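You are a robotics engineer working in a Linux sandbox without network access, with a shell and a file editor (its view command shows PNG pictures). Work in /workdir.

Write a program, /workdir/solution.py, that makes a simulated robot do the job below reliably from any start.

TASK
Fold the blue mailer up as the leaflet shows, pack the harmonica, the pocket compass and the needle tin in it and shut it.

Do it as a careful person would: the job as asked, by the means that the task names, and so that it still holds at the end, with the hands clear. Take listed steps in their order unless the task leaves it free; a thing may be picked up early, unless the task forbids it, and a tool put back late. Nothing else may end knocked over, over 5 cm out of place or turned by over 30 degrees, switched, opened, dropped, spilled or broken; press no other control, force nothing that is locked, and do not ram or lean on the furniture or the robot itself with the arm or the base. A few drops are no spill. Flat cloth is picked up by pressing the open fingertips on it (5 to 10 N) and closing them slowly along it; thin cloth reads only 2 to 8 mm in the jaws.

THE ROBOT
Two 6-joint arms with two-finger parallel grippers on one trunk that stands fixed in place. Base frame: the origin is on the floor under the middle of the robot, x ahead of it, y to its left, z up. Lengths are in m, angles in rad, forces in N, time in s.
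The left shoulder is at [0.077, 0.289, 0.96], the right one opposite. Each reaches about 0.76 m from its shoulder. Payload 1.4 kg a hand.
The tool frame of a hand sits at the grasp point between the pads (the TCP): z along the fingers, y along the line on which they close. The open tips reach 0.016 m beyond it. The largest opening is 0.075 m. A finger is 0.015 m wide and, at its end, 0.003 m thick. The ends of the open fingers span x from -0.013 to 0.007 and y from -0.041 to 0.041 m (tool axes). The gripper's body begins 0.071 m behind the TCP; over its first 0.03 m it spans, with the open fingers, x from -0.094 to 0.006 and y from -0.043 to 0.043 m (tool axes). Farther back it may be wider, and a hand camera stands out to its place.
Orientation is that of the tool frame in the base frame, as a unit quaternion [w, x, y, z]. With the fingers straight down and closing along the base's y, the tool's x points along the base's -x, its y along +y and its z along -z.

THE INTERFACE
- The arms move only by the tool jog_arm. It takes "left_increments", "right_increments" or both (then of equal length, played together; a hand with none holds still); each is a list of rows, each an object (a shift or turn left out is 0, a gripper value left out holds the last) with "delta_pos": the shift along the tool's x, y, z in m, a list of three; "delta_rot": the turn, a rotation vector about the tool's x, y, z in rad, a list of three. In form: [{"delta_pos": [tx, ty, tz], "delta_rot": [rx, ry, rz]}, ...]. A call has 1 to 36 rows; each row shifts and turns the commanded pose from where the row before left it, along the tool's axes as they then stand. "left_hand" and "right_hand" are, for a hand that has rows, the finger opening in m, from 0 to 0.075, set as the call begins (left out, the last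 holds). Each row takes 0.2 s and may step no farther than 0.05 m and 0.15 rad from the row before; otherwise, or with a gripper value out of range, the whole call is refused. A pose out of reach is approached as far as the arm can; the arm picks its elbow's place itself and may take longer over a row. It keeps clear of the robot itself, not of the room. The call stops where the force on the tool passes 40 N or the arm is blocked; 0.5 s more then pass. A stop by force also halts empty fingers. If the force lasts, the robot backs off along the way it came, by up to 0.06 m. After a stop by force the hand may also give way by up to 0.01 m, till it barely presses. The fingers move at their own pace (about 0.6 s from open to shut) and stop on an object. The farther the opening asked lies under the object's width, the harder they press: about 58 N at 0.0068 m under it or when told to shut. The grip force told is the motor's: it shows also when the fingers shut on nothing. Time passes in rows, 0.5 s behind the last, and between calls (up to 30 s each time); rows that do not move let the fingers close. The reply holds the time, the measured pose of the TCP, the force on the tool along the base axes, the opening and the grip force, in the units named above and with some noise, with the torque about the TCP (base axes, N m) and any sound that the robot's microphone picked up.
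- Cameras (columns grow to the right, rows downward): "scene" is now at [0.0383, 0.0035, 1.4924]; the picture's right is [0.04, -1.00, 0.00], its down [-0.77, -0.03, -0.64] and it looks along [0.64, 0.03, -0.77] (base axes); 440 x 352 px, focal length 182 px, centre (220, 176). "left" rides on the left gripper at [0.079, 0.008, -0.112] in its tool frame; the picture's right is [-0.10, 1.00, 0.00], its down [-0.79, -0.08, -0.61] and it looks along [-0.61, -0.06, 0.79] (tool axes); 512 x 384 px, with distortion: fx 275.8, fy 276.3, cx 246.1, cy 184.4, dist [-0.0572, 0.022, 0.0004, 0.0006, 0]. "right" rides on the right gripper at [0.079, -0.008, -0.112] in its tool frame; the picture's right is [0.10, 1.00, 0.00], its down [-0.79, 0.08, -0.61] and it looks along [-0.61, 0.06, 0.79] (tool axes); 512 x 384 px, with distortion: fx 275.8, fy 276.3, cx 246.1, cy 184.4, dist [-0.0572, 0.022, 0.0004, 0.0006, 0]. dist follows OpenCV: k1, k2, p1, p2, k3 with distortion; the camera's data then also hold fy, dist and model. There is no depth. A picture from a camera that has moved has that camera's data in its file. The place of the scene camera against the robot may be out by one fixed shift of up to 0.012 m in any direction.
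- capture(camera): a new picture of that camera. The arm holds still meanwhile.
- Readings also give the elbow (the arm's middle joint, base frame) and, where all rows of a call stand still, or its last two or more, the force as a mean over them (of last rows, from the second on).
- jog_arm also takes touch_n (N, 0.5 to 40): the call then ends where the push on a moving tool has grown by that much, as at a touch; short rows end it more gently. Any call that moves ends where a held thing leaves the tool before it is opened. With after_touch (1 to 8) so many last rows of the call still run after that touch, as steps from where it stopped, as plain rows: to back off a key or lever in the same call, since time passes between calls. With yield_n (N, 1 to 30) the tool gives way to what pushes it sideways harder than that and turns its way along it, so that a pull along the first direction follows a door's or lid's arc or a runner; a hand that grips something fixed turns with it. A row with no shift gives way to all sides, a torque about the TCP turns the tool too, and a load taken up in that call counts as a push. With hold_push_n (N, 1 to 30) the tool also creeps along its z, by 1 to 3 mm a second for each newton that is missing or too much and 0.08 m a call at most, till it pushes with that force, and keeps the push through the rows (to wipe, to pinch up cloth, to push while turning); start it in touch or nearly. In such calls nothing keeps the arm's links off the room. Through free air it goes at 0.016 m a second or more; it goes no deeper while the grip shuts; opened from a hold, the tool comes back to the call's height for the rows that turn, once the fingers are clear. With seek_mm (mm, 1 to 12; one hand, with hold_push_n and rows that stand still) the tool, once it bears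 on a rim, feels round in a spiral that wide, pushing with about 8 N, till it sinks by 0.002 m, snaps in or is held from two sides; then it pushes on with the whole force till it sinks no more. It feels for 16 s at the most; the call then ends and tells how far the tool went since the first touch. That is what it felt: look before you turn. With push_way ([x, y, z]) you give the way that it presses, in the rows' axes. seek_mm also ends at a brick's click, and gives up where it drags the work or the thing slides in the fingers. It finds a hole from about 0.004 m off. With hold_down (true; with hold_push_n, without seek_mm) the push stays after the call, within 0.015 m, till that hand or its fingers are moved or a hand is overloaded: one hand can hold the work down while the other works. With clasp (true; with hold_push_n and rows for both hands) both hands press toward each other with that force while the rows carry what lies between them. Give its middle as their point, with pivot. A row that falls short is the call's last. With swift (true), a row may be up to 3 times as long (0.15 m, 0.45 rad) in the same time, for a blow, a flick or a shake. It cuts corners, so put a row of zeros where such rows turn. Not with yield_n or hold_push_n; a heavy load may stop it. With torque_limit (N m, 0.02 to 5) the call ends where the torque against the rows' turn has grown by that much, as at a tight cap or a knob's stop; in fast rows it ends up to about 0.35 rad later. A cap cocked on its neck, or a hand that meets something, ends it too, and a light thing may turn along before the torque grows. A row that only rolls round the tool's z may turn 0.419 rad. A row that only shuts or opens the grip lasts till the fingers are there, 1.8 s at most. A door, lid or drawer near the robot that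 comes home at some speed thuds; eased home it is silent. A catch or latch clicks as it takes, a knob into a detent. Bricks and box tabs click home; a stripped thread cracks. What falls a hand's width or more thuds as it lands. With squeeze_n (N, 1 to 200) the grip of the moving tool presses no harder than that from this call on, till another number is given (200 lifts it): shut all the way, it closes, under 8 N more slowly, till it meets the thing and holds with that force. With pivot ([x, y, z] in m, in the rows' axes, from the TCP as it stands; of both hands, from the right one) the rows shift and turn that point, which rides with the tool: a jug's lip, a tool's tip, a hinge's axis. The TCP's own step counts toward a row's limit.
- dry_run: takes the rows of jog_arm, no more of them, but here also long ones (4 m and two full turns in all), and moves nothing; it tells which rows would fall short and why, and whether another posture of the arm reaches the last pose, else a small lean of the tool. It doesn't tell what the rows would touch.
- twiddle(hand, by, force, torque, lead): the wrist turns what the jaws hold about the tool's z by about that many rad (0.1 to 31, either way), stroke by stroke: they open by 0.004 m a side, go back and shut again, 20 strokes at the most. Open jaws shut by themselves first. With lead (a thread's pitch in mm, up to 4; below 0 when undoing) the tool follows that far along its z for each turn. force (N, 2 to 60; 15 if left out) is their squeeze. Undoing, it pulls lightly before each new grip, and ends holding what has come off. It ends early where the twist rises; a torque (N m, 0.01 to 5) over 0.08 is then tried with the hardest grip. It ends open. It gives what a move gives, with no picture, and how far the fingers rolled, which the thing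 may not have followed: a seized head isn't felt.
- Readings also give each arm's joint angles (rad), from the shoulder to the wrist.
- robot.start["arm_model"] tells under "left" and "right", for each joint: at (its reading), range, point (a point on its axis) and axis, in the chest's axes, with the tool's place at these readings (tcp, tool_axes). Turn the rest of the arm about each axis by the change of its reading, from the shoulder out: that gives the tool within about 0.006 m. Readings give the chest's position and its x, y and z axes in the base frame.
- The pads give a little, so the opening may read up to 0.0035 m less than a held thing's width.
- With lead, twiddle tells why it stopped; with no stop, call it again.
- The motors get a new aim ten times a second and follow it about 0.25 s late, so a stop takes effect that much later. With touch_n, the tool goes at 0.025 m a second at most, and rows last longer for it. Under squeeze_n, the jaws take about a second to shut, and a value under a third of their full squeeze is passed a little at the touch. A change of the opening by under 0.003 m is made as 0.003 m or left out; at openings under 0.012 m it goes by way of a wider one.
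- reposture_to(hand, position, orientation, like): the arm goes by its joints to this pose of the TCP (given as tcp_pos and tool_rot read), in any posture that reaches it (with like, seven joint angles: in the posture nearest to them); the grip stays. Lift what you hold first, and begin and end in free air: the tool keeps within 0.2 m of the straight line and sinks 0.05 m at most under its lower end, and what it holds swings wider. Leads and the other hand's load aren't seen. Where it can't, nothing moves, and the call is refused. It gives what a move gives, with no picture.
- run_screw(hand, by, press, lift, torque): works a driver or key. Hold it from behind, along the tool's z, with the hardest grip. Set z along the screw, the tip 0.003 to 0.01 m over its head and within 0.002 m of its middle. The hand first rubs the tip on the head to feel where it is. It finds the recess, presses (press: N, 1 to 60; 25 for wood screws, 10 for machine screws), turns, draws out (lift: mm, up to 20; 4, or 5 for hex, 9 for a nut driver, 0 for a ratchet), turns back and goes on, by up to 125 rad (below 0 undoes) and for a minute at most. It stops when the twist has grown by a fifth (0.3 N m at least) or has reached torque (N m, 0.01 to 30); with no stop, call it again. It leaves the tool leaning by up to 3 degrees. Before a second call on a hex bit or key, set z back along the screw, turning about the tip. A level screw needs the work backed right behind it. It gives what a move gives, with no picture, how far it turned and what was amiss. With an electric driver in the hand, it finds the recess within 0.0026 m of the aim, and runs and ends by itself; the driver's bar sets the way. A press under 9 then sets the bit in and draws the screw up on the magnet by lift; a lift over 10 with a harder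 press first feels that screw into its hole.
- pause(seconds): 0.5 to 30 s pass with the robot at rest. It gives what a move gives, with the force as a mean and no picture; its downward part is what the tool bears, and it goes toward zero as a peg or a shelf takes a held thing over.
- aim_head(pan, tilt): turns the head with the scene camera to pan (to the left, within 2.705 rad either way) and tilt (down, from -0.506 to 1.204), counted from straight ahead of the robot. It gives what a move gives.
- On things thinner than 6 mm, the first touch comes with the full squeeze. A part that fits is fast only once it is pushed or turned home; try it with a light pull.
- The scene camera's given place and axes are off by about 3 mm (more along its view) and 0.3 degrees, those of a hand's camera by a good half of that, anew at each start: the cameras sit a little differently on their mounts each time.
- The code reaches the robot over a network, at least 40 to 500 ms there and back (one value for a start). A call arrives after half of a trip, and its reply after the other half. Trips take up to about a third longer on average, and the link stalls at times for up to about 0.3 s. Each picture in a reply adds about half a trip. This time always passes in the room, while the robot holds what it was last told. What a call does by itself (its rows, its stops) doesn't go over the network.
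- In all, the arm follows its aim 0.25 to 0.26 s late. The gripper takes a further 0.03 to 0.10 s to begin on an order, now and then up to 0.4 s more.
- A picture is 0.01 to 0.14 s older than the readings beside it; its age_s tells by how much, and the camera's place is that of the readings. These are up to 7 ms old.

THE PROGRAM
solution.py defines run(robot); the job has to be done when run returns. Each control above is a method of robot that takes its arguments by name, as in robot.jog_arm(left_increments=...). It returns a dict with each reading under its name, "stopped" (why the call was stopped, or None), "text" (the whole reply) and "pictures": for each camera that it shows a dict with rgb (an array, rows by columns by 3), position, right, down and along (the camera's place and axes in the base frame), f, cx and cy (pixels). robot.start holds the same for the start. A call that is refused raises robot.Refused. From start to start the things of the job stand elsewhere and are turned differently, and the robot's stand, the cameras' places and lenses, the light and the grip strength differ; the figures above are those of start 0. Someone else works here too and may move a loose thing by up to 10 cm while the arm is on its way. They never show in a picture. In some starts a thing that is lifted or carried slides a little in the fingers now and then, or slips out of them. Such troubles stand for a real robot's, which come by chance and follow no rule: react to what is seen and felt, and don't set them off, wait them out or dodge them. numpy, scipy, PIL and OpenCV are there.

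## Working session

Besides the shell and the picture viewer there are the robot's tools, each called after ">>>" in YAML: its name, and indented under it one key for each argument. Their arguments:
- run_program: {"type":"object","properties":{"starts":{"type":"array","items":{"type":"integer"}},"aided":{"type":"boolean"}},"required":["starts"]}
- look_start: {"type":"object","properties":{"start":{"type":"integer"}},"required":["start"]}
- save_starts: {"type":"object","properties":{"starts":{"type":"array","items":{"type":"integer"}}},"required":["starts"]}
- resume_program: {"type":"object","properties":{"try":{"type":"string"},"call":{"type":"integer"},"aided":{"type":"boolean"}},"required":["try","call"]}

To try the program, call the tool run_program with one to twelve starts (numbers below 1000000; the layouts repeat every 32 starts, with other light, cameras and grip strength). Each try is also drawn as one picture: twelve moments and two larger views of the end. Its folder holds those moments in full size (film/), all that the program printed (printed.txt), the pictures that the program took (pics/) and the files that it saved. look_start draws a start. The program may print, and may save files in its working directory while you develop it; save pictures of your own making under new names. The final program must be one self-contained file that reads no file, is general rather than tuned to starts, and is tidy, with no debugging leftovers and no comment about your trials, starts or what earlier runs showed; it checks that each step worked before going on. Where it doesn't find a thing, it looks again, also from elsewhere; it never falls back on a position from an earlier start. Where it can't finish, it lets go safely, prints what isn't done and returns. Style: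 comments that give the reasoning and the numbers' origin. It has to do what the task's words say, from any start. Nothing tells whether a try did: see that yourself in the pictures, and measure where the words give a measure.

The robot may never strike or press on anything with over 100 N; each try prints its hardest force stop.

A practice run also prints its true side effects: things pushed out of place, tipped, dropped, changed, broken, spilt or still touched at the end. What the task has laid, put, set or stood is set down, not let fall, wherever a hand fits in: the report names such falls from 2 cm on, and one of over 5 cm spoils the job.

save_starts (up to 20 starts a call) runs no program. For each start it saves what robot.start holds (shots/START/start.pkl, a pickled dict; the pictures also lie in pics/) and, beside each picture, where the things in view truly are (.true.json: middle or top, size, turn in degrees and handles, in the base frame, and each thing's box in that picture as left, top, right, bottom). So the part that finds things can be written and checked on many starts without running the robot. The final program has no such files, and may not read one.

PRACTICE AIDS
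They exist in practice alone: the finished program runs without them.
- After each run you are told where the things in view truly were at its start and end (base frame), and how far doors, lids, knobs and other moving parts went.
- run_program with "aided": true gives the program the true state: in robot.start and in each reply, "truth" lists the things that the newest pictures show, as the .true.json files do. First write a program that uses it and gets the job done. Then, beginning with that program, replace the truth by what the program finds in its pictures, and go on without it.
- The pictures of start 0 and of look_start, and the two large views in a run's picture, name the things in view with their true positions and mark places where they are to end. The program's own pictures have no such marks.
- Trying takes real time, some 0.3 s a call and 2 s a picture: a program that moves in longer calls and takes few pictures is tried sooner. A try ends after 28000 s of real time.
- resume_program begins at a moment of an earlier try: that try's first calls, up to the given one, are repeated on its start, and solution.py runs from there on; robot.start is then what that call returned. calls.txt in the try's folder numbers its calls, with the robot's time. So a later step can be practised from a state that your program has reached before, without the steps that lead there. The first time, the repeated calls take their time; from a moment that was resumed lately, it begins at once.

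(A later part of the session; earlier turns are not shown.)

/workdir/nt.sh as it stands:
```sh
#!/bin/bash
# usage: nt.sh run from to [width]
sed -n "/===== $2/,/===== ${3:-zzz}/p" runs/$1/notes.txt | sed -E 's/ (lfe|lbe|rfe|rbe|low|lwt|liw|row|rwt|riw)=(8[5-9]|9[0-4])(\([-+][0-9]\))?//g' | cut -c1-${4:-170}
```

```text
truly, at the start (base frame, m): blue mailer middle [0.447, -0.031, 0.741], turned 114.0 degrees; harmonica middle [0.502, -0.357, 0.748], turned 116.0 degrees; blue mailer inside top [0.443, -0.033, 0.743], turned 114.0 degrees; pocket compass middle [0.395, -0.366, 0.748], turned -18.0 degrees; needle tin middle [0.592, 0.126, 0.748], turned 149.0 degrees; blue mailer left lid wing middle [0.338, -0.19, 0.741], turned to 0.0 degrees (shut 90.0, open 0.0); blue mailer left back ear middle [0.417, -0.163, 0.741], turned to 0.0 degrees (shut 90.0, open 0.0); blue mailer tuck flap middle [0.226, -0.131, 0.741], turned to -0.0 degrees (shut 90.0, open 0.0); blue mailer lid middle [0.297, -0.099, 0.741], turned to -0.0 degrees (shut 90.0, open 0.0); blue mailer back wall middle [0.371, -0.065, 0.741], turned to -0.0 degrees (shut 90.0, open 0.0); blue mailer left outer wall middle [0.496, -0.141, 0.741], turned to -0.0 degrees (shut 90.0, open 0.0); blue mailer left wall top middle [0.51, -0.172, 0.741], turned to -0.0 degrees (shut 90.0, open 0.0); blue mailer left inner wall middle [0.524, -0.203, 0.741], turned to -0.0 degrees (shut 90.0, open 0.0); blue mailer right lid wing middle [0.256, -0.007, 0.741], turned to 0.0 degrees (shut 90.0, open 0.0); blue mailer right back ear middle [0.328, 0.033, 0.741], turned to 0.0 degrees (shut 90.0, open 0.0); blue mailer right inner wall middle [0.369, 0.141, 0.741], turned to -0.0 degrees (shut 90.0, open 0.0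)
truly, at the end (base frame, m): blue mailer left wall top middle [0.422, 0.135, 0.804], turned to 92.4 degrees (shut 90.0, open 0.0); blue mailer left outer wall middle [0.422, 0.138, 0.773], turned to 89.6 degrees (shut 90.0, open 0.0); blue mailer left inner wall middle [0.422, 0.131, 0.774], turned to 86.9 degrees (shut 90.0, open 0.0); blue mailer left lid wing middle [0.423, 0.123, 0.78], turned to 100.2 degrees (shut 90.0, open 0.0); copper shield can middle [0.355, -0.57, 0.773], turned -90.0 degrees; blue mailer lid middle [0.42, 0.05, 0.802], turned to 91.5 degrees (shut 90.0, open 0.0); blue mailer front wall middle [0.368, 0.051, 0.773], turned to 89.2 degrees (shut 90.0, open 0.0); blue mailer tuck flap middle [0.371, 0.051, 0.772], turned to 88.1 degrees (shut 90.0, open 0.0); blue mailer right wall top middle [0.418, -0.035, 0.804], turned to 92.0 degrees (shut 90.0, open 0.0); silvered amplifier tube middle [0.477, -0.582, 0.79], turned -90.0 degrees; blue mailer right outer wall middle [0.418, -0.039, 0.773], turned to 89.6 degrees (shut 90.0, open 0.0); silvered amplifier tube middle [0.543, -0.549, 0.79], turned -90.0 degrees; blue mailer right inner wall middle [0.418, -0.032, 0.774], turned to 87.4 degrees (shut 90.0, open 0.0); blue mailer right lid wing middle [0.419, -0.024, 0.779], turned to 98.3 degrees (shut 90.0, open 0.0); blue mailer back wall middle [0.471, 0.048, 0.773], turned to 91.2 degrees (shut 90.0, open 0.0); copper shield can middle [0.355, -0.66, 0.773], turned -90.0 degrees
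truly, parts that move: blue mailer left lid wing turns from 90 (shut) to 0 (open) degrees: 0 at the start, -0.2 to 167.3 on the way, 100.2 at the end; blue mailer left back ear turns from 90 (shut) to 0 (open) degrees: 0 at the start, -26.5 to 143.7 on the way, 89.5 at the end; blue mailer tuck flap turns from 90 (shut) to 0 (open) degrees: -0 at the start, -0 to 115.3 on the way, 88.1 at the end; blue mailer lid turns from 90 (shut) to 0 (open) degrees: -0 at the start, -18.7 to 91.5 on the way, 91.5 at the end; blue mailer back wall turns from 90 (shut) to 0 (open) degrees: -0 at the start, -0.1 to 146 on the way, 91.2 at the end; blue mailer left outer wall turns from 90 (shut) to 0 (open) degrees: -0 at the start, -0 to 90.4 on the way, 89.6 at the end; blue mailer left wall top turns from 90 (shut) to 0 (open) degrees: -0 at the start, -0.1 to 98.9 on the way, 92.4 at the end; blue mailer left inner wall turns from 90 (shut) to 0 (open) degrees: -0 at the start, -0 to 111.5 on the way, 86.9 at the end
all steps done

start 80: the program ran to its end; ended at 1637 s after 1336 calls; force stops 0; side effects: none; picture: runs/086_start80/film.png
truly, at the start (base frame, m): blue mailer middle [0.473, 0.192, 0.741], turned 62.0 degrees; harmonica middle [0.329, -0.192, 0.748], turned -104.0 degrees; blue mailer inside top [0.47, 0.194, 0.743], turned 62.0 degrees; pocket compass middle [0.464, -0.249, 0.748], turned 54.0 degrees; needle tin middle [0.355, 0.456, 0.748], turned 107.0 degrees; blue mailer lid middle [0.328, 0.27, 0.741], turned to -0.0 degrees (shut 90.0, open 0.0); blue mailer tuck flap middle [0.26, 0.307, 0.741], turned to -0.0 degrees (shut 90.0, open 0.0); blue mailer left lid wing middle [0.281, 0.182, 0.741], turned to 0.0 degrees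 (shut 90.0, open 0.0); blue mailer back wall middle [0.4, 0.232, 0.741], turned to -0.0 degrees (shut 90.0, open 0.0); blue mailer right lid wing middle [0.376, 0.358, 0.741], turned to 0.0 degrees (shut 90.0, open 0.0); blue mailer left back ear middle [0.35, 0.136, 0.741], turned to 0.0 degrees (shut 90.0, open 0.0); blue mailer right back ear middle [0.452, 0.326, 0.741], turned to 0.0 degrees (shut 90.0, open 0.0); blue mailer left outer wall middle [0.416, 0.087, 0.741], turned to -0.0 degrees (shut 90.0, open 0.0); blue mailer left inner wall middle [0.384, 0.026, 0.741], turned to -0.0 degrees (shut 90.0, open 0.0); blue mailer left wall top middle [0.4, 0.056, 0.741], turned to -0.0 degrees (shut 90.0, open 0.0); blue mailer right outer wall middle [0.53, 0.298, 0.741], turned to -0.0 degrees (shut 90.0, open 0.0)
truly, at the end (base frame, m): blue mailer middle [0.419, 0.043, 0.741], turned -91.0 degrees; harmonica middle [0.448, 0.042, 0.751], turned -93.0 degrees; blue mailer inside top [0.423, 0.043, 0.743], turned -91.0 degrees; pocket compass middle [0.4, 0.017, 0.751], turned 44.0 degrees; needle tin middle [0.405, 0.074, 0.751], turned -2.0 degrees; copper shield can middle [0.355, -0.52, 0.773], turned -90.0 degrees; blue mailer left lid wing middle [0.455, 0.118, 0.857], turned to 92.3 degrees (shut 90.0, open 0.0); blue mailer left wall top middle [0.421, 0.128, 0.804], turned to 94.3 degrees (shut 90.0, open 0.0); blue mailer left outer wall middle [0.421, 0.131, 0.773], turned to 89.6 degrees (shut 90.0, open 0.0); blue mailer left inner wall middle [0.421, 0.124, 0.773], turned to 85.0 degrees (shut 90.0, open 0.0); silvered amplifier tube middle [0.477, -0.532, 0.79], turned -90.0 degrees; blue mailer tuck flap middle [0.462, 0.042, 0.924], turned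 to 49.8 degrees (shut 90.0, open 0.0); copper shield can middle [0.355, -0.61, 0.773], turned -90.0 degrees; silvered amplifier tube middle [0.543, -0.499, 0.79], turned -90.0 degrees; blue mailer front wall middle [0.367, 0.044, 0.773], turned to 89.7 degrees (shut 90.0, open 0.0); blue mailer right wall top middle [0.417, -0.042, 0.804], turned to 93.0 degrees (shut 90.0, open 0.0)
truly, parts that move: blue mailer lid turns from 90 (shut) to 0 (open) degrees: -0 at the start, -22.3 to 9.6 on the way, -6.8 at the end; blue mailer tuck flap turns from 90 (shut) to 0 (open) degrees: -0 at the start, -0 to 92.3 on the way, 49.8 at the end; blue mailer left lid wing turns from 90 (shut) to 0 (open) degrees: 0 at the start, 0 to 155.7 on the way, 92.3 at the end; blue mailer back wall turns from 90 (shut) to 0 (open) degrees: -0 at the start, -0 to 147 on the way, 90.3 at the end; blue mailer right lid wing turns from 90 (shut) to 0 (open) degrees: 0 at the start, 0 to 171.9 on the way, 101.4 at the end; blue mailer left back ear turns from 90 (shut) to 0 (open) degrees: 0 at the start, -27.9 to 151.2 on the way, 89.5 at the end; blue mailer right back ear turns from 90 (shut) to 0 (open) degrees: 0 at the start, -27.9 to 141.2 on the way, 89.4 at the end; blue mailer left outer wall turns from 90 (shut) to 0 (open) degrees: -0 at the start, -0.4 to 90.4 on the way, 89.6 at the end
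1253 trouble: Trouble('the left hand cannot reach [0.5 0.1 1. ]') @ posture:258<to:335<close_lid:2107<shut:2276
1279 trouble: Trouble('the left hand cannot reach [0.5 0.1 1. ]') @ posture:258<to:335<close_lid:2107<shut:2276
1305 trouble: Trouble('the left hand cannot reach [0.5 0.1 0.9]') @ posture:258<to:335<close_lid:2107<shut:2276
1330 trouble: Trouble('the left hand cannot reach [0.5 0.1 0.9]') @ posture:258<to:335<close_lid:2107<shut:2276
TROUBLE gave up shut: Trouble('the left hand cannot reach [0.5 0.1 0.9]') @ steps:2475
```

```bash
cd /workdir; cp -r dev old/dev11; for s in 65 75; do echo "#### $s"; grep -E "edge " runs/086_start$s/notes.txt; ./nt.sh 086_start$s left_ears zzz 190 | head -16; ls runs/086_start$s | grep -v "\.pk" | tr '\n' ' '; done; sed -n '618,626p' runs/086_start65/calls.txt | cut -c1-330; sed -n '613,622p' runs/086_start75/calls.txt | cut -c1-330
```

```text
#### 65
89    edge 0.250 [[420.0, 0.0], [420.0, 50.0]]
593 ===== left_ears
600 M pinch<pinch_front err -1 -2 -0.7 (prior 0 -2 0.4) fw=88(+3) bw=79 l=-9 tf=19(+6) lfe=-13 lbe=-20 misfit 0.01
610    pinch front wall right 2.1
620 M push_flap<fold_ears err -2 1 0.1 (prior 8 4 1.0) fw=92 bw=78 l=-9 tf=19 lfe=-13(-3) lbe=-20 rfe=84 misfit 0.01
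622 622 trouble: Trouble('an arm could not follow its path') @ send:380<follow:404<push_flap:1988<fold_ears:2205
632 632 trouble: Trouble('an arm could not follow its path') @ send:380<follow:404<travel:1198<aside:1205<withdraw:2318
643 M insist err -1 -2 -0.6 (prior -2 1 -0.9) fw=88 bw=78 l=-9 tf=19(+7) lfe=-13 lbe=-20 rfe=84 misfit 0.01
649 M pinch<pinch_front err -2 -2 -0.7 (prior -1 -2 -0.6) fw=88(+3) bw=78 l=-9 tf=19(+6) lfe=-13 lbe=-20 rfe=84 misfit 0.01
658    pinch front wall right 2.4
668 M push_flap<fold_ears err -2 -0 -1.0 (prior -2 -1 -1.0) fw=90 bw=78 l=-9 tf=19(+6) lfe=-13 lbe=-20 rfe=84 misfit 0.01
705 M check<fold_ears err -1 0 -1.0 (prior -2 2 -1.0) fw=90 bw=78 l=-9 tf=19(+7) lbe=-20 llw=0(+3) rfe=84 misfit 0.01
711 M push_flap<fold_ears err -1 1 -0.8 (prior -1 0 -1.0) fw=90 bw=78 l=-9 tf=19(+4) lbe=-20 rfe=84 misfit 0.01
746 M check<fold_ears err -1 0 -0.0 (prior -1 2 0.2) fw=90 bw=74 l=-10 tf=19(+5) lbe=-26 llw=-1(+3) rfe=84 misfit 0.01
746 746 trouble: Trouble('the left back ear stands at -24 degrees only') @ check:2152<fold_ears:2206
758 M insist err -2 -2 0.1 (prior -2 -1 -0.0) fw=88 bw=74 l=-10 tf=19(+8) lbe=-26 rfe=84 misfit 0.01
764 M pinch<pinch_front err -3 -1 0.1 (prior -2 -2 0.1) fw=88(+3) bw=74 l=-10 tf=19(+8) lbe=-26 rfe=84 misfit 0.01
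calls.txt film film.png log.txt notes.txt pics printed.txt solution.py state_fold_back.txt state_fold_front.txt state_lay_out.txt state_right_ears.txt state_start_front.txt state_take_stock.txt #### 75
92    edge 0.240 [[420.0, -60.0], [420.0, -60.0]]
595 ===== left_ears
602 M pinch<pinch_front err 1 -2 0.7 (prior 3 -1 1.1) fw=88(+3) bw=71 l=-6 tf=18(+3) lfe=-14(+8) lbe=-12 llw=0(+3) misfit 0.02
612    pinch front wall right 2.5
617 617 trouble: Trouble('an arm could not follow its path') @ send:380<follow:404<travel:1198<approach:1694<push_flap:1987<fold_ears:2205
620 620 trouble: Trouble('an arm could not follow its path') @ send:380<follow:404<rest:422<withdraw:2309
630 630 trouble: Trouble('an arm could not follow its path') @ send:380<follow:404<travel:1198<aside:1205<withdraw:2318
633 M insist err -0 0 0.3 (prior 1 1 1.0) fw=88 bw=71 l=-6 tf=18 lfe=-14 lbe=-12 llw=0(+3) misfit 0.02
639 M pinch<pinch_front err -0 1 0.3 (prior -0 0 0.3) fw=88 bw=71 l=-6 tf=18 lfe=-14 lbe=-12(-12) misfit 0.02
648    pinch front wall right 2.5
655 655 trouble: Trouble('an arm could not follow its path') @ send:380<follow:404<travel:1198<approach:1694<push_flap:1987<fold_ears:2205
665 665 trouble: Trouble('an arm could not follow its path') @ send:380<follow:404<travel:1198<aside:1205<withdraw:2318
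676 M insist err 1 -2 0.5 (prior 0 3 1.0) fw=88 bw=72 l=-6 tf=18 lfe=-14(+3) lbe=-12 llw=0(+3)(-12) misfit 0.02
682 M pinch<pinch_front err 0 -2 0.4 (prior 1 -2 0.5) fw=88(+3) bw=72 l=-6 tf=18 lfe=-14(+9) lbe=-12(-13) misfit 0.02
691    pinch front wall right 2.5
699 699 trouble: Trouble('an arm could not follow its path') @ send:380<follow:404<travel:1198<approach:1694<push_flap:1987<fold_ears:2205
709 709 trouble: Trouble('an arm could not follow its path') @ send:380<follow:404<travel:1198<aside:1205<withdraw:2318
calls.txt film film.png log.txt notes.txt pics printed.txt solution.py state_fold_back.txt state_fold_front.txt state_lay_out.txt state_right_ears.txt state_start_front.txt state_take_stock.txt 618 809.8 s capture
619 810.1 s capture
620 810.3 s capture
621 812.6 s jog_arm
622 813.4 s reposture_to
623 814.7 s jog_arm
624 815.9 s jog_arm
625 817.2 s jog_arm
626 818.1 s jog_arm
613 1005.2 s jog_arm
614 1006.4 s jog_arm
615 1008.1 s jog_arm
616 1012.7 s jog_arm
617 1013.9 s reposture_to
618 1015.0 s jog_arm
619 1016.2 s reposture_to
620 1017.3 s reposture_to
621 1019.0 s jog_arm
622 1020.3 s jog_arm
```

```bash
cd /workdir; echo "#### 72";  ./nt.sh 086_start72 fold_front left_ears 200 | head -30; echo; for s in 64 80 67; do echo "#### $s"; ./nt.sh 086_start$s shut zzz 170 | head -9; done
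```

```text
#### 72
386 ===== fold_front
393 M hold<fold_front err 0 0 0.4 (prior -1 1 0.6) fw=26 bw=86 l=-8 tf=17 lbe=-14(+5) llw=0(+3) rbe=-14 misfit 0.02
402 M push_wall<fold_front err -2 4 0.6 (prior 0 0 0.4) fw=26 bw=86(+7) l=-8(-8) tf=17(+4) lbe=-13 rfe=0(-5) rbe=-13 misfit 0.03
434 M check<fold_front err -0 -0 0.1 (prior -1 0 -0.6) fw=93(+3) bw=86 l=-8 tf=17 lfe=-33(+25) lbe=-13(+5) rfe=-33(+18) rbe=-13 misfit 0.03
434 == checkpoint fold_front t None
434 ===== right_ears
441 M pinch<pinch_front err -1 1 -0.2 (prior -0 -0 0.1) fw=93 bw=86 l=-8 tf=17(+5) lfe=-33(+23) lbe=-13(+5) rfe=-33(+3) rbe=-13 misfit 0.02
448    pinch front wall left 2.6
457 M push_flap<fold_ears err -0 -1 -0.1 (prior -1 -1 -1.0) fw=90 bw=81 l=-8 tf=17 lfe=-33(+5) lbe=-13(+3) rfe=-33(-3) rbe=-13 misfit 0.01
494 M check<fold_ears err 0 -0 0.8 (prior -0 -0 0.9) fw=90(+3) bw=81 l=-8(+3) tf=17(-3) lfe=-33(+3) lbe=-13 rfe=-37(+121) rbe=-13 misfit 0.01
500 M push_flap<fold_ears err -1 -1 0.7 (prior 0 -0 0.8) fw=90(+3) bw=81 l=-8 tf=17 lfe=-33 lbe=-13 rfe=-37(+121) rbe=-13 misfit 0.01
535 M check<fold_ears err -1 -0 0.1 (prior -1 -2 -0.3) fw=90(+3) bw=77 l=-8 tf=17(+3) lfe=-33 lbe=-13 rfe=-37(+121) misfit 0.01
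541 M push_flap<fold_ears err -1 -0 0.0 (prior -1 -0 0.1) fw=90(+4) bw=77 l=-8 tf=17(+3) lfe=-33 lbe=-13 rfe=-37(+121) rlw=1(+3) misfit 0.01
578 M check<fold_ears err -0 -1 0.4 (prior -2 -1 0.0) fw=90(+3) bw=77(+3) l=-8(-4) tf=17(+4) lfe=-33 lbe=-13 rfe=-41(+125) misfit 0.02
581 == checkpoint right_ears t 729.1
581 ===== left_ears

#### 64
1257 ===== shut
1263 M back_up<shut err 2 -1 -0.3 (prior 2 -1 -0.3) fw=90 bw=90 l=-7 tf=51(+3) llw=103 rlw=101 misfit 0.02
1274 M close_lid<shut err 3 -1 -1.0 (prior 2 -1 -0.3) fw=90 bw=90 l=-7 tf=51 llw=103 rlw=101 misfit 0.08
1274 1274 trouble: Trouble('the left hand cannot reach [0.5 0.  0.9]') @ posture:258<to:335<close_lid:2107<shut:2276
1283 M insist err 3 1 0.3 (prior 5 -1 -1.0) fw=90 bw=90 l=-6 tf=51(+4) llw=103(+4) rlw=101 misfit 0.09
1289 M back_up<shut err 2 -1 0.2 (prior 3 1 0.3) fw=90 bw=90 l=-6 tf=51(+3) llw=103(+4) rlw=101 misfit 0.01
1300 M close_lid<shut err 3 -1 -0.4 (prior 2 -1 0.2) fw=90 bw=90 l=-6 tf=51 llw=103 rlw=101 misfit 0.08
1343 M check<shut err 2 0 0.2 (prior 8 -3 -0.4) fw=89 bw=91 l=92(+5) tf=88(-6) llw=102 rlw=101 misfit 0.01
1349 M hold<press_lid err 3 0 0.3 (prior 2 0 0.2) fw=89 bw=91 l=92 tf=88(-5) llw=102 rlw=101 misfit 0.04
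#### 80
1237 ===== shut
1243 M back_up<shut err 0 -3 0.7 (prior 1 -3 1.3) fw=90 bw=90 l=-8 tf=50 llw=92(+6) rlw=102(+3) misfit 0.03
1253 M close_lid<shut err 4 -2 0.1 (prior 0 -3 0.7) fw=90 bw=90 l=-8 tf=50(-4) llw=92(+5) rlw=102(+4) misfit 0.09
1253 1253 trouble: Trouble('the left hand cannot reach [0.5 0.1 1. ]') @ posture:258<to:335<close_lid:2107<shut:2276
1262 M insist err 1 -1 0.2 (prior 4 -1 0.1) fw=90 bw=90 l=-7 tf=50 llw=92(+8) rlw=101(+3) misfit 0.12
1268 M back_up<shut err 0 -2 0.2 (prior 1 -1 0.2) fw=90 bw=90 l=-7 tf=50 llw=92(+11) rlw=101 misfit 0.03
1279 M close_lid<shut err 4 -1 0.3 (prior 0 -2 0.2) fw=90 bw=90 l=-7(+3) tf=50(-7) llw=92(+13) rlw=101(+4) misfit 0.09
1279 1279 trouble: Trouble('the left hand cannot reach [0.5 0.1 1. ]') @ posture:258<to:335<close_lid:2107<shut:2276
1288 M insist err 2 -1 -0.1 (prior 5 -1 0.3) fw=90 bw=90 l=-7 tf=50 llw=92(+7) rlw=101(+4) misfit 0.13
#### 67
1251 ===== shut
1257 M back_up<shut err 0 -2 0.3 (prior 2 0 0.7) fw=90 bw=90 l=-7 tf=51(-3) llw=100(+8) rlw=101(+3) misfit 0.03
1268 M close_lid<shut err 3 0 -0.2 (prior 0 -2 0.3) fw=90 bw=90 l=-7 tf=51(-5) llw=100 rlw=101 misfit 0.07
1302 1302 trouble: Trouble('the tuck flap does not pass the front wall') @ close_lid:2120<shut:2276
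1303    >> withdraw<withdraw stopped in row 3 (left hand): the held thing left the tool; the commanded pose is now the 
1316 M insist err 2 2 -0.4 (prior -5 2 1.8) fw=90 bw=91 l=57 tf=106(-39) llw=100(-3) rlw=101(+3) misfit 0.11
1321 M back_up<shut err -1 -1 -0.4 (prior 2 2 -0.4) fw=90 bw=91 l=57 tf=106(-61) llw=100(-3) rlw=101 misfit 0.03
1332 M close_lid<shut err -0 0 -0.6 (prior -1 -1 -0.4) fw=90 bw=91 l=57 tf=106(-61) llw=100(-6) rlw=101 misfit 0.12
1381 M check<shut err 1 1 -0.5 (prior 9 -3 -3.6) fw=89 bw=90 l=92 tf=88(-4) llw=100(-6) rlw=101 misfit 0.03
```

```bash
cd /workdir; grep -h -r -i -E "meet|out of reach" runs/0[5-8]*/notes.txt runs/0[5-8]*/printed.txt 2>/dev/null | cut -c1-260 | sort | uniq -c | sort -rn | head -20; echo; sed -n '/^610 /,/^636 /p' runs/086_start65/log.txt | cut -c1-130; echo; sed -n '/^612 /,/^631 /p' runs/086_start75/log.txt | cut -c1-130; ls runs/086_start65/pics | sed -n '/^06[12]/p;/^6[12]/p' | head -20
```

```text
      1 TROUBLE the harmonica is out of reach @ rake:1347<park:1322<pack:1364<pack_all:1875<steps:2007
      1 997    >> 1570.0 right hand out of reach, approached as far as the arm can: row 2 (row 2: the arm would meet the robot's body; short by 0.006 m and 0.0 rad)
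      1 959    >> 1408.2 right hand out of reach, approached as far as the arm can: row 1 (row 1: the arm can't take that pose from this posture; short by 0.0 m and 0.052 rad)
      1 872    >> 1010.5 right hand out of reach, approached as far as the arm can: row 1 (row 1: the arm would meet the robot's body; short by 0.029 m and 0.105 rad)
      1 870    >> 1228.8 right hand out of reach, approached as far as the arm can: row 6 (row 6: the arm can't take that pose from this posture; short by 0.01 m and 0.017 rad)
      1 857    >> 1367.2 right hand out of reach, approached as far as the arm can: row 4 (row 4: the arm would meet the robot's body; short by 0.011 m and 0.0 rad)
      1 830 TROUBLE the harmonica is out of reach @ rake:1347<park:1322<pack:1364<pack_all:1875<steps:2007
      1 747    >> 1208.9 right hand out of reach, approached as far as the arm can: row 3 (row 3: the arm would meet the robot's body; short by 0.007 m and 0.0 rad)
      1 675    >> 874.5 left hand out of reach, approached as far as the arm can: row 1 (row 1: the arm would meet the robot's body; short by 0.011 m and 0.017 rad)
      1 670    >> 870.0 left hand out of reach, approached as far as the arm can: row 5 (row 5: the arm would meet the robot's body; short by 0.004 m and 0.0 rad)
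      1 526    >> 655.2 left hand out of reach, approached as far as the arm can: row 4 (row 4: the arm would meet the robot's body; short by 0.009 m and 0.0 rad)
      1 518    >> 629.5 left hand out of reach, approached as far as the arm can: row 1 (row 1: the arm can't take that pose from this posture; short by 0.0 m and 0.052 rad)
      1 5 [-0.045, 0, 0] [ 0.3527 -0.4738  1.0154] None ['right hand out of reach, approached as far as the arm can: row 3 (row 3: joint 4 at its end (1 is at the shoulder); short by 0.024 m and 0.0 rad)']
      1 482    >> 634.4 left hand out of reach, approached as far as the arm can: row 3 (row 3: the arm would meet the robot's body; short by 0.006 m and 0.0 rad)
      1 462    >> 605.1 left hand out of reach, approached as far as the arm can: row 1 (row 1: the arm would meet the robot's body; short by 0.005 m and 0.0 rad)
      1 452    >> 631.5 right hand out of reach, approached as far as the arm can: row 5 (row 5: the arm would meet the robot's body; short by 0.004 m and 0.0 rad)
      1 439    >> 572.0 left hand out of reach, approached as far as the arm can: row 4 (row 4: the arm would meet the robot's body; short by 0.004 m and 0.0 rad)
      1 436    >> 522.2 left hand out of reach, approached as far as the arm can: row 6 (row 6: the arm would meet the robot's body; short by 0.012 m and 0.035 rad)
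      1 414    >> 508.3 right hand out of reach, approached as far as the arm can: row 1 (row 1: the arm would meet the other arm; short by 0.007 m and 0.017 rad)
      1 375    >> 446.7 left hand out of reach, approached as far as the arm can: row 4 (row 4: the arm would meet the robot's body; short by 0.004 m and 0.0 rad)

610 799.8 r L[0 0 0] 29.7 R[ 0  0 -1] 2.1 rest:422<close_on:1753<pinch:1745
611 801.0 r L[-1  0  0] 29.7 R[-1 -1  0] 2.1 carry:1792<move_to:1799<fold_ears:2202
612 801.9 r L[ 0  0 -1] 29.7 R[-1 -2  1] 2.1 rest:422<settle:426<move_to:1800
613 802.9 r L[0 0 0] 29.7 R[ 0  1 -1] 2.1 rest:422<settle:434<move_to:1800
614 804.2 r L[ 0  0 -1] 29.7 R[0 0 1] 2.1 press_down:1804<fold_ears:2203<logged:2471
615 807.7 l L[1 0 1] 0.0 R[0 1 1] 2.1 travel:1198<approach:1694<push_flap:1987
616 808.6 l L[0 0 1] 0.0 R[-1  1  2] 2.1 rest:422<settle:426<approach:1695
617 809.6 l L[-1  0  0] 0.0 R[0 0 1] 2.1 rest:422<settle:434<approach:1695
621 812.6 l L[0 2 2] 0.0 R[0 1 0] 2.1 push_flap:1988<fold_ears:2205<logged:2471
622 813.4  L[ 1 -1  0] 0.0 R[0 1 1] 2.1 reset:389<push_flap:1988<fold_ears:2205
623 814.7 lr L[ 0 -1  0] 0.0 R[ 0 -1 -1] 2.1 rest:422<withdraw:2309<withdraw:2465
624 815.9 l L[1 0 0] 0.0 R[0 0 0] 2.1 ease:1219<let_go:1223<withdraw:2317
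625 817.2 l L[0 1 0] 16.1 R[-1  0 -1] 2.1 rest:422<let_go:1224<withdraw:2317
626 818.1 l L[ 0 -1  0] 16.1 R[0 0 0] 2.1 let_go:1226<withdraw:2317<withdraw:2465
627 818.9  L[ 0  0 -1] 16.1 R[0 0 0] 2.1 reset:389<let_go:1226<withdraw:2317
628 820.0 r L[0 0 0] 16.1 R[1 0 0] 2.1 ease:1219<let_go:1223<withdraw:2317
629 821.2 r L[0 0 0] 16.1 R[ 1  0 -1] 17.8 rest:422<let_go:1224<withdraw:2317
630 822.7 r L[0 0 0] 16.1 R[-1  1  0] 17.8 let_go:1226<withdraw:2317<withdraw:2465
631 823.6 l L[ 0  0 -1] 16.1 R[ 0  0 -1] 17.8 travel:1198<aside:1205<withdraw:2318
632 824.5  L[0 0 0] 16.1 R[1 0 0] 17.8 reset:389<travel:1198<aside:1205
633 825.8 lr L[2 0 0] 16.1 R[-1 -1  1] 17.8 rest:422<withdraw:2309<withdraw:2465
634 826.6 l L[1 0 0] 16.1 R[-2  0  0] 17.8 ease:1219<let_go:1223<withdraw:2317
635 827.5  L[0 0 0] 16.1 R[ 0 -1  0] 17.8 reset:389<ease:1219<let_go:1223
636 828.6 r L[1 0 1] 16.1 R[ 2  1 -1] 17.8 ease:1219<let_go:1223<withdraw:2317

612 1003.9 r L[ 1  0 -1] 29.6 R[0 0 1] 2.5 rest:422<close_on:1753<pinch:1745
613 1005.2 r L[1 0 0] 29.6 R[-1  0  0] 2.5 carry:1792<move_to:1799<fold_ears:2202
614 1006.4 r L[ 1 -1  0] 29.6 R[-1 -1  1] 2.5 rest:422<settle:426<move_to:1800
615 1008.1 r L[ 0  0 -1] 29.6 R[ 1 -4 13] 2.5 press_down:1804<fold_ears:2203<logged:2471
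616 1012.7 l L[0 0 1] 0.0 R[ 0 -2 14] 2.5 travel:1198<approach:1694<push_flap:1987
617 1013.9  L[-1  1  0] 0.0 R[ 0 -2 14] 2.5 reset:389<travel:1198<approach:1694
618 1015.0 lr L[1 0 0] 0.0 R[0 0 4] 2.5 rest:422<withdraw:2309<withdraw:2465
619 1016.2  L[1 1 0] 0.0 R[ 0 -1  0] 2.5 reset:389<rest:422<withdraw:2309
620 1017.3  L[0 0 0] 0.0 R[0 0 0] 2.5 reset:389<rest:422<withdraw:2309
621 1019.0 lr L[0 0 0] 0.0 R[0 0 1] 2.5 rest:422<withdraw:2309<withdraw:2465
622 1020.3 l L[ 0 -1  0] 0.0 R[0 2 1] 2.5 ease:1219<let_go:1223<withdraw:2317
623 1021.9 l L[-1 -1  1] 16.0 R[ 0 -1  0] 2.5 rest:422<let_go:1224<withdraw:2317
624 1023.0 l L[0 0 0] 16.0 R[0 0 2] 2.5 let_go:1226<withdraw:2317<withdraw:2465
625 1024.1  L[0 0 0] 16.0 R[-1  1  0] 2.5 reset:389<let_go:1226<withdraw:2317
626 1025.4 r L[-1  0 -1] 16.0 R[ 0 -1 -1] 2.5 ease:1219<let_go:1223<withdraw:2317
627 1027.0 r L[ 0 -1  1] 16.0 R[ 0 -1  0] 18.4 rest:422<let_go:1224<withdraw:2317
628 1029.0 r L[ 0 -1  0] 16.0 R[ 0  1 -1] 18.4 let_go:1226<withdraw:2317<withdraw:2465
629 1030.2 l L[ 1 -1 -2] 16.0 R[ 1  1 -1] 18.4 travel:1198<aside:1205<withdraw:2318
630 1031.3  L[-1  0  1] 16.0 R[ 0  0 -2] 18.4 reset:389<travel:1198<aside:1205
634 1035.0 r L[0 0 0] 16.0 R[-1  0  0] 35.5 travel:1198<approach:1694<pinch:1739
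635 1036.2 r L[0 1 1] 16.0 R[ 1  0 -1] 35.5 rest:422<settle:426<approach:1695
636 1037.5 r L[0 0 1] 16.0 R[-2  0  0] 35.5 rest:422<settle:434<approach:1695
640 1041.3 r L[0 0 0] 16.0 R[1 0 0] 35.5 pinch:1742<pinch_front:1764<fold_ears:2201
641 1042.5 r L[0 1 1] 16.0 R[0 0 1] 35.5 rest:422<settle:426<pinch:1743
642 1043.9 r L[0 0 0] 16.0 R[ 2 -1  1] 35.5 rest:422<settle:434<pinch:1743
643 1046.1 r L[0 0 1] 16.0 R[0 1 1] 35.5 pinch:1744<pinch_front:1764<fold_ears:2201
644 1047.2 r L[-1  0  0] 16.0 R[ 0 -1  1] 35.5 rest:422<settle:426<close_on:1751
645 1048.7 r L[0 0 1] 16.0 R[ 1 -1  0] 35.5 rest:422<settle:434<close_on:1751
646 1050.1 r L[0 0 0] 16.0 R[0 1 0] 35.5 rest:422<settle:434<close_on:1751
647 1051.3 r L[0 0 1] 16.0 R[1 0 0] 8.9 rest:422<close_on:1752<pinch:1745
648 1052.9 r L[-1  0  1] 16.0 R[ 1  1 -1] 2.5 rest:422<close_on:1753<pinch:1745
649 1054.3 r L[0 0 1] 16.0 R[-1  0  0] 2.5 carry:1792<move_to:1799<fold_ears:2202
650 1055.5 r L[0 0 0] 16.0 R[-1  0  0] 2.5 rest:422<settle:426<move_to:1800
651 1056.9 r L[0 0 2] 16.0 R[0 0 0] 2.5 rest:422<settle:434<move_to:1800
652 1058.3 r L[1 1 0] 16.0 R[1 0 0] 2.5 rest:422<settle:434<move_to:1800
653 1059.8 r L[0 0 0] 16.0 R[-1 -2 15] 2.5 press_down:1804<fold_ears:2203<logged:2471
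654 1064.4 l L[0 1 0] 0.0 R[ 0 -1 15] 2.5 travel:1198<approach:1694<push_flap:1987
655 1065.5  L[-1  0  0] 0.0 R[ 0 -1 16] 2.5 reset:389<travel:1198<approach:1694
656 1067.1 lr L[0 1 0] 0.0 R[0 1 0] 2.5 rest:422<withdraw:2309<withdraw:2465
657 1068.5 l L[ 0  0 -2] 0.0 R[ 0 -1  1] 2.5 ease:1219<let_go:1223<withdraw:2317
658 1070.1 l L[ 0  1 -1] 16.0 R[0 0 0] 2.5 rest:422<let_go:1224<withdraw:2317
659 1071.3 l L[ 2  0 -2] 16.0 R[ 1 -1  0] 2.5 let_go:1226<withdraw:2317<withdraw:2465
660 1072.5  L[ 1 -1  0] 16.0 R[0 1 0] 2.5 reset:389<let_go:1226<withdraw:2317
661 1073.9 r L[-1 -1 -1] 16.0 R[-1  0  0] 2.5 ease:1219<let_go:1223<withdraw:2317
662 1075.5 r L[0 1 0] 16.0 R[-1  0  0] 18.4 rest:422<let_go:1224<withdraw:2317
663 1077.2 r L[ 0  0 -1] 16.0 R[-1  1 -1] 18.4 let_go:1226<withdraw:2317<withdraw:2465
664 1078.5 l L[0 0 0] 16.0 R[ 0  0 -1] 18.4 travel:1198<aside:1205<withdraw:2318
665 1079.6  L[ 0 -1 -1] 16.0 R[ 0  0 -2] 18.4 reset:389<travel:1198<aside:1205
666 1081.2 lr L[0 0 0] 16.0 R[ 1  0 -1] 18.4 rest:422<withdraw:2309<withdraw:2465
667 1082.3 l L[0 1 1] 16.0 R[0 0 0] 18.4 ease:1219<let_go:1223<withdraw:2317
668 1083.5  L[0 0 0] 16.0 R[1 0 0] 18.4 reset:389<ease:1219<let_go:1223
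669 1084.9 r L[1 0 1] 16.0 R[-1  0  0] 18.4 ease:1219<let_go:1223<withdraw:2317
670 1086.4 r L[-1  0  0] 16.0 R[0 0 1] 34.6 rest:422<let_go:1224<withdraw:2317
671 1088.1 r L[0 0 0] 16.0 R[ 0  1 -1] 34.6 let_go:1226<withdraw:2317<withdraw:2465
672 1092.3 l L[-1  0 -1] 16.0 R[ 0  1 -1] 34.6 travel:1198<aside:1205<withdraw:2318
673 1095.7 r L[ 0 -1 -1] 16.0 R[ 0  0 -1] 34.6 travel:1198<aside:1205<withdraw:2318
677 1101.8 r L[-1  0 -1] 16.0 R[0 0 0] 34.6 travel:1198<approach:1694<pinch:1739
678 1102.9 r L[ 1  0 -2] 16.0 R[0 0 1] 34.6 rest:422<settle:426<approach:1695
679 1104.3 r L[ 1 -1 -1] 16.0 R[1 0 1] 34.6 rest:422<settle:434<approach:1695
683 1108.2 r L[ 0 -1  0] 16.0 R[-1 -1  0] 34.6 pinch:1742<pinch_front:1764<fold_ears:2201
684 1109.4 r L[-1 -1 -1] 16.0 R[0 0 1] 34.6 rest:422<settle:426<pinch:1743
685 1110.7 r L[0 0 0] 16.0 R[ 0 -1 -1] 34.6 rest:422<settle:434<pinch:1743
686 1112.9 r L[ 0  0 -1] 16.0 R[0 0 1] 34.6 pinch:1744<pinch_front:1764<fold_ears:2201
687 1114.0 r L[-1 -1 -1] 16.0 R[0 0 1] 34.6 rest:422<settle:426<close_on:1751
688 1115.4 r L[0 0 0] 16.0 R[ 0  0 -1] 34.6 rest:422<settle:434<close_on:1751
689 1116.7 r L[-1  0 -1] 16.0 R[2 1 0] 34.6 rest:422<settle:434<close_on:1751
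690 1118.3 r L[ 0  0 -1] 16.0 R[ 1 -1  0] 8.9 rest:422<close_on:1752<pinch:1745
691 1120.1 r L[ 0 -1  0] 16.0 R[ 1 -1  0] 2.5 rest:422<close_on:1753<pinch:1745
692 1121.5 r L[ 0  0 -1] 16.0 R[-1  0  0] 2.5 carry:1792<move_to:1799<fold_ears:2202
693 1122.6 r L[ 1 -1 -1] 16.0 R[-1 -1 -1] 2.5 rest:422<settle:426<move_to:1800
694 1124.0 r L[ 0 -1 -1] 16.0 R[-1 -1  0] 2.5 rest:422<settle:434<move_to:1800
695 1125.3 r L[0 0 0] 16.0 R[0 1 1] 2.5 rest:422<settle:434<move_to:1800
696 1126.7 r L[ 0  0 -1] 16.0 R[0 0 1] 2.5 rest:422<settle:434<move_to:1800
697 1128.3 r L[0 1 0] 16.0 R[ 0  0 14] 2.5 press_down:1804<fold_ears:2203<logged:2471
698 1132.9 l L[1 1 3] 0.0 R[ 0  1 15] 2.5 travel:1198<approach:1694<push_flap:1987
699 1134.0  L[ 0 -1  0] 0.0 R[ 0  1 15] 2.5 reset:389<travel:1198<approach:1694
700 1135.6 lr L[0 0 0] 0.0 R[0 0 1] 2.5 rest:422<withdraw:2309<withdraw:2465
701 1137.0 l L[ 1  1 -1] 0.0 R[0 0 2] 2.5 ease:1219<let_go:1223<withdraw:2317
702 1138.5 l L[ 0  0 -2] 16.0 R[0 0 0] 2.5 rest:422<let_go:1224<withdraw:2317
703 1139.7 l L[ 0  0 -1] 16.0 R[-1  0  1] 2.5 let_go:1226<withdraw:2317<withdraw:2465
704 1140.9  L[ 0 -1  0] 16.0 R[0 1 1] 2.5 reset:389<let_go:1226<withdraw:2317
705 1142.5 r L[1 0 0] 16.0 R[0 0 1] 2.5 ease:1219<let_go:1223<withdraw:2317
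706 1144.1 r L[0 1 0] 16.0 R[-2  1  0] 18.4 rest:422<let_go:1224<withdraw:2317
707 1145.8 r L[ 0  1 -1] 16.0 R[ 0  0 -1] 18.4 let_go:1226<withdraw:2317<withdraw:2465
708 1147.0 l L[ 0 -1 -1] 16.0 R[1 0 0] 18.4 travel:1198<aside:1205<withdraw:2318
709 1148.2  L[0 1 1] 16.0 R[ 1  0 -1] 18.4 reset:389<travel:1198<aside:1205
710 1149.7 lr L[1 1 0] 16.0 R[-1  0  0] 18.4 rest:422<withdraw:2309<withdraw:2465
711 1150.9 l L[ 0 -1  0] 16.0 R[-1  0  0] 18.4 ease:1219<let_go:1223<withdraw:2317
712 1152.0  L[-1  0  1] 16.0 R[0 0 1] 18.4 reset:389<ease:1219<let_go:1223
713 1153.4 r L[-1  0  0] 16.0 R[-1  0 -1] 18.4 ease:1219<let_go:1223<withdraw:2317
714 1155.1 r L[1 1 1] 16.0 R[-1  0  0] 34.6 rest:422<let_go:1224<withdraw:2317
715 1156.8 r L[ 0  1 -1] 16.0 R[ 0  0 -1] 34.6 let_go:1226<withdraw:2317<withdraw:2465
716 1161.1 l L[-1  0  0] 16.0 R[ 1  0 -2] 34.6 travel:1198<aside:1205<withdraw:2318
717 1164.6 r L[ 0  0 -2] 16.0 R[-1  0  0] 34.6 travel:1198<aside:1205<withdraw:2318
721 1171.0 r L[ 0  0 -1] 16.0 R[0 0 0] 34.6 travel:1198<approach:1694<pinch:1739
722 1172.1 r L[0 0 0] 16.0 R[0 0 1] 34.6 rest:422<settle:426<approach:1695
726 1176.1 r L[ 0 -1 -1] 16.0 R[-1  0  1] 34.6 pinch:1742<pinch_front:1764<fold_ears:2201
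727 1177.3 r L[-1  1 -1] 16.0 R[0 0 0] 34.6 rest:422<settle:426<pinch:1743
728 1178.7 r L[0 0 0] 16.0 R[ 1 -1  0] 34.6 rest:422<settle:434<pinch:1743
729 1180.0 r L[ 0 -1 -1] 16.0 R[1 0 0] 34.6 rest:422<settle:434<pinch:1743
730 1182.2 r L[1 0 0] 16.0 R[-1 -1  2] 34.6 pinch:1744<pinch_front:1764<fold_ears:2201
731 1183.3 r L[ 0  0 -1] 16.0 R[ 0 -2  1] 34.6 rest:422<settle:426<close_on:1751
732 1184.7 r L[ 1  0 -1] 16.0 R[0 0 0] 34.6 rest:422<settle:434<close_on:1751
733 1186.1 r L[ 0 -1 -1] 16.0 R[-1  0 -1] 34.6 rest:422<settle:434<close_on:1751
734 1187.7 r L[ 1 -1 -1] 16.0 R[ 0  1 -1] 8.9 rest:422<close_on:1752<pinch:1745
735 1189.5 r L[0 0 0] 16.0 R[-1  0  0] 2.7 rest:422<close_on:1753<pinch:1745
736 1190.9 r L[-1 -1  0] 16.0 R[2 1 0] 2.7 carry:1792<move_to:1799<fold_ears:2202
737 1192.1 r L[1 0 0] 16.0 R[2 1 0] 2.7 rest:422<settle:426<move_to:1800
738 1193.7 r L[0 0 0] 16.0 R[ 2  1 10] 2.7 press_down:1804<fold_ears:2203<logged:2471
739 1198.3 l L[ 1 -1  2] 0.0 R[ 2  1 10] 2.7 travel:1198<approach:1694<push_flap:1987
740 1199.4  L[1 1 0] 0.0 R[ 1  1 10] 2.7 reset:389<travel:1198<approach:1694
741 1201.0 lr L[2 0 1] 0.0 R[-1  0  1] 2.7 rest:422<withdraw:2309<withdraw:2465
742 1202.4 l L[ 0  0 -2] 0.0 R[-1  0  0] 2.7 ease:1219<let_go:1223<withdraw:2317
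743 1203.9 l L[ 0  0 -2] 16.0 R[ 0 -1 -1] 2.7 rest:422<let_go:1224<withdraw:2317
744 1205.1 l L[ 0 -1 -2] 16.0 R[-1 -1  1] 2.7 let_go:1226<withdraw:2317<withdraw:2465
745 1206.2  L[ 0  1 -1] 16.0 R[-1  0  0] 2.7 reset:389<let_go:1226<withdraw:2317
746 1207.7 r L[1 0 0] 16.0 R[ 0 -2  0] 2.7 ease:1219<let_go:1223<withdraw:2317
747 1209.0 r L[ 0 -1  0] 16.0 R[-1 -1  0] 18.6 rest:422<let_go:1224<withdraw:2317
748 1211.0 r L[ 0  0 -1] 16.0 R[0 0 0] 18.6 let_go:1226<withdraw:2317<withdraw:2465
749 1212.1 l L[ 0  0 -1] 16.0 R[1 0 0] 18.6 travel:1198<aside:1205<withdraw:2318
751 1213.8 lr L[ 0  0 -1] 16.0 R[ 0  1 -1] 18.6 rest:422<withdraw:2309<withdraw:2465
753 1215.3  L[ 0 -1 -1] 16.0 R[ 0  0 -1] 18.6 reset:389<rest:422<withdraw:2309
062_right.json
062_right.png
628_scene.json
628_scene.png
629_left.json
629_left.png
```

```bash
cd /workdir; ls; ls dev; wc -l dev/*.py; cat mk.sh clean.sh
```

```text
__pycache__
cal1.py
cal2.py
cal3.py
cal4.py
clean.sh
det.py
det2.py
dev
eq.py
eqc.py
flat1.py
flat2.py
fm.sh
geo.py
inb.py
inh.py
it1.py
it2.py
it3.py
kin.py
kp.py
last.sh
lay.txt
lib.py
look58.py
m1.py
m2.py
m3.py
m4.py
m5.py
mk.sh
mock.py
mock_all.txt
mont.py
nt.sh
off.py
old
ov.py
p1.py
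p2.py
p3.py
p4.py
p5.py
pics
plan.py
q1.py
q2.py
q3.py
q4.py
q5.py
q6.py
r1.py
reach.py
rect.py
room.py
runs
shots
slot.py
solution.py
st.py
st2.py
start0
sv.py
t1.py
t2.py
tab.py
top.py
v
wing.py
a_base.py
b_arm.py
c_box.py
d_see.py
e1.py
e2.py
e3.py
e4.py
e5.py
f_room.py
log.py
m_work.py
n_pack.py
o_place.py
p_fold.py
q_job.py
x_util.py
   156 dev/a_base.py
   280 dev/b_arm.py
   129 dev/c_box.py
   354 dev/d_see.py
     4 dev/e1.py
    10 dev/e2.py
     6 dev/e3.py
    13 dev/e4.py
    23 dev/e5.py
   176 dev/f_room.py
    76 dev/log.py
   216 dev/m_work.py
   248 dev/n_pack.py
   118 dev/o_place.py
   457 dev/p_fold.py
   215 dev/q_job.py
   129 dev/x_util.py
  2610 total
#!/bin/bash
# usage: mk.sh experiment [state files]
cd /workdir; e=$1; shift
(cat dev/[a-w]_*.py dev/x_util.py dev/$e.py; echo "RESUME = ["; for f in "$@"; do echo "'$(cat $f)',"; done; echo "]"; cat dev/log.py) > solution.py; python3 -m py_compile solution.py
for f in "$@"; do echo "resume $(dirname $f) call $(cut -d' ' -f1 $f)"; done
#!/bin/bash
cd /workdir; cat dev/[a-w]_*.py > solution.py; python3 -m py_compile solution.py; wc -l solution.py; md5sum solution.py
```

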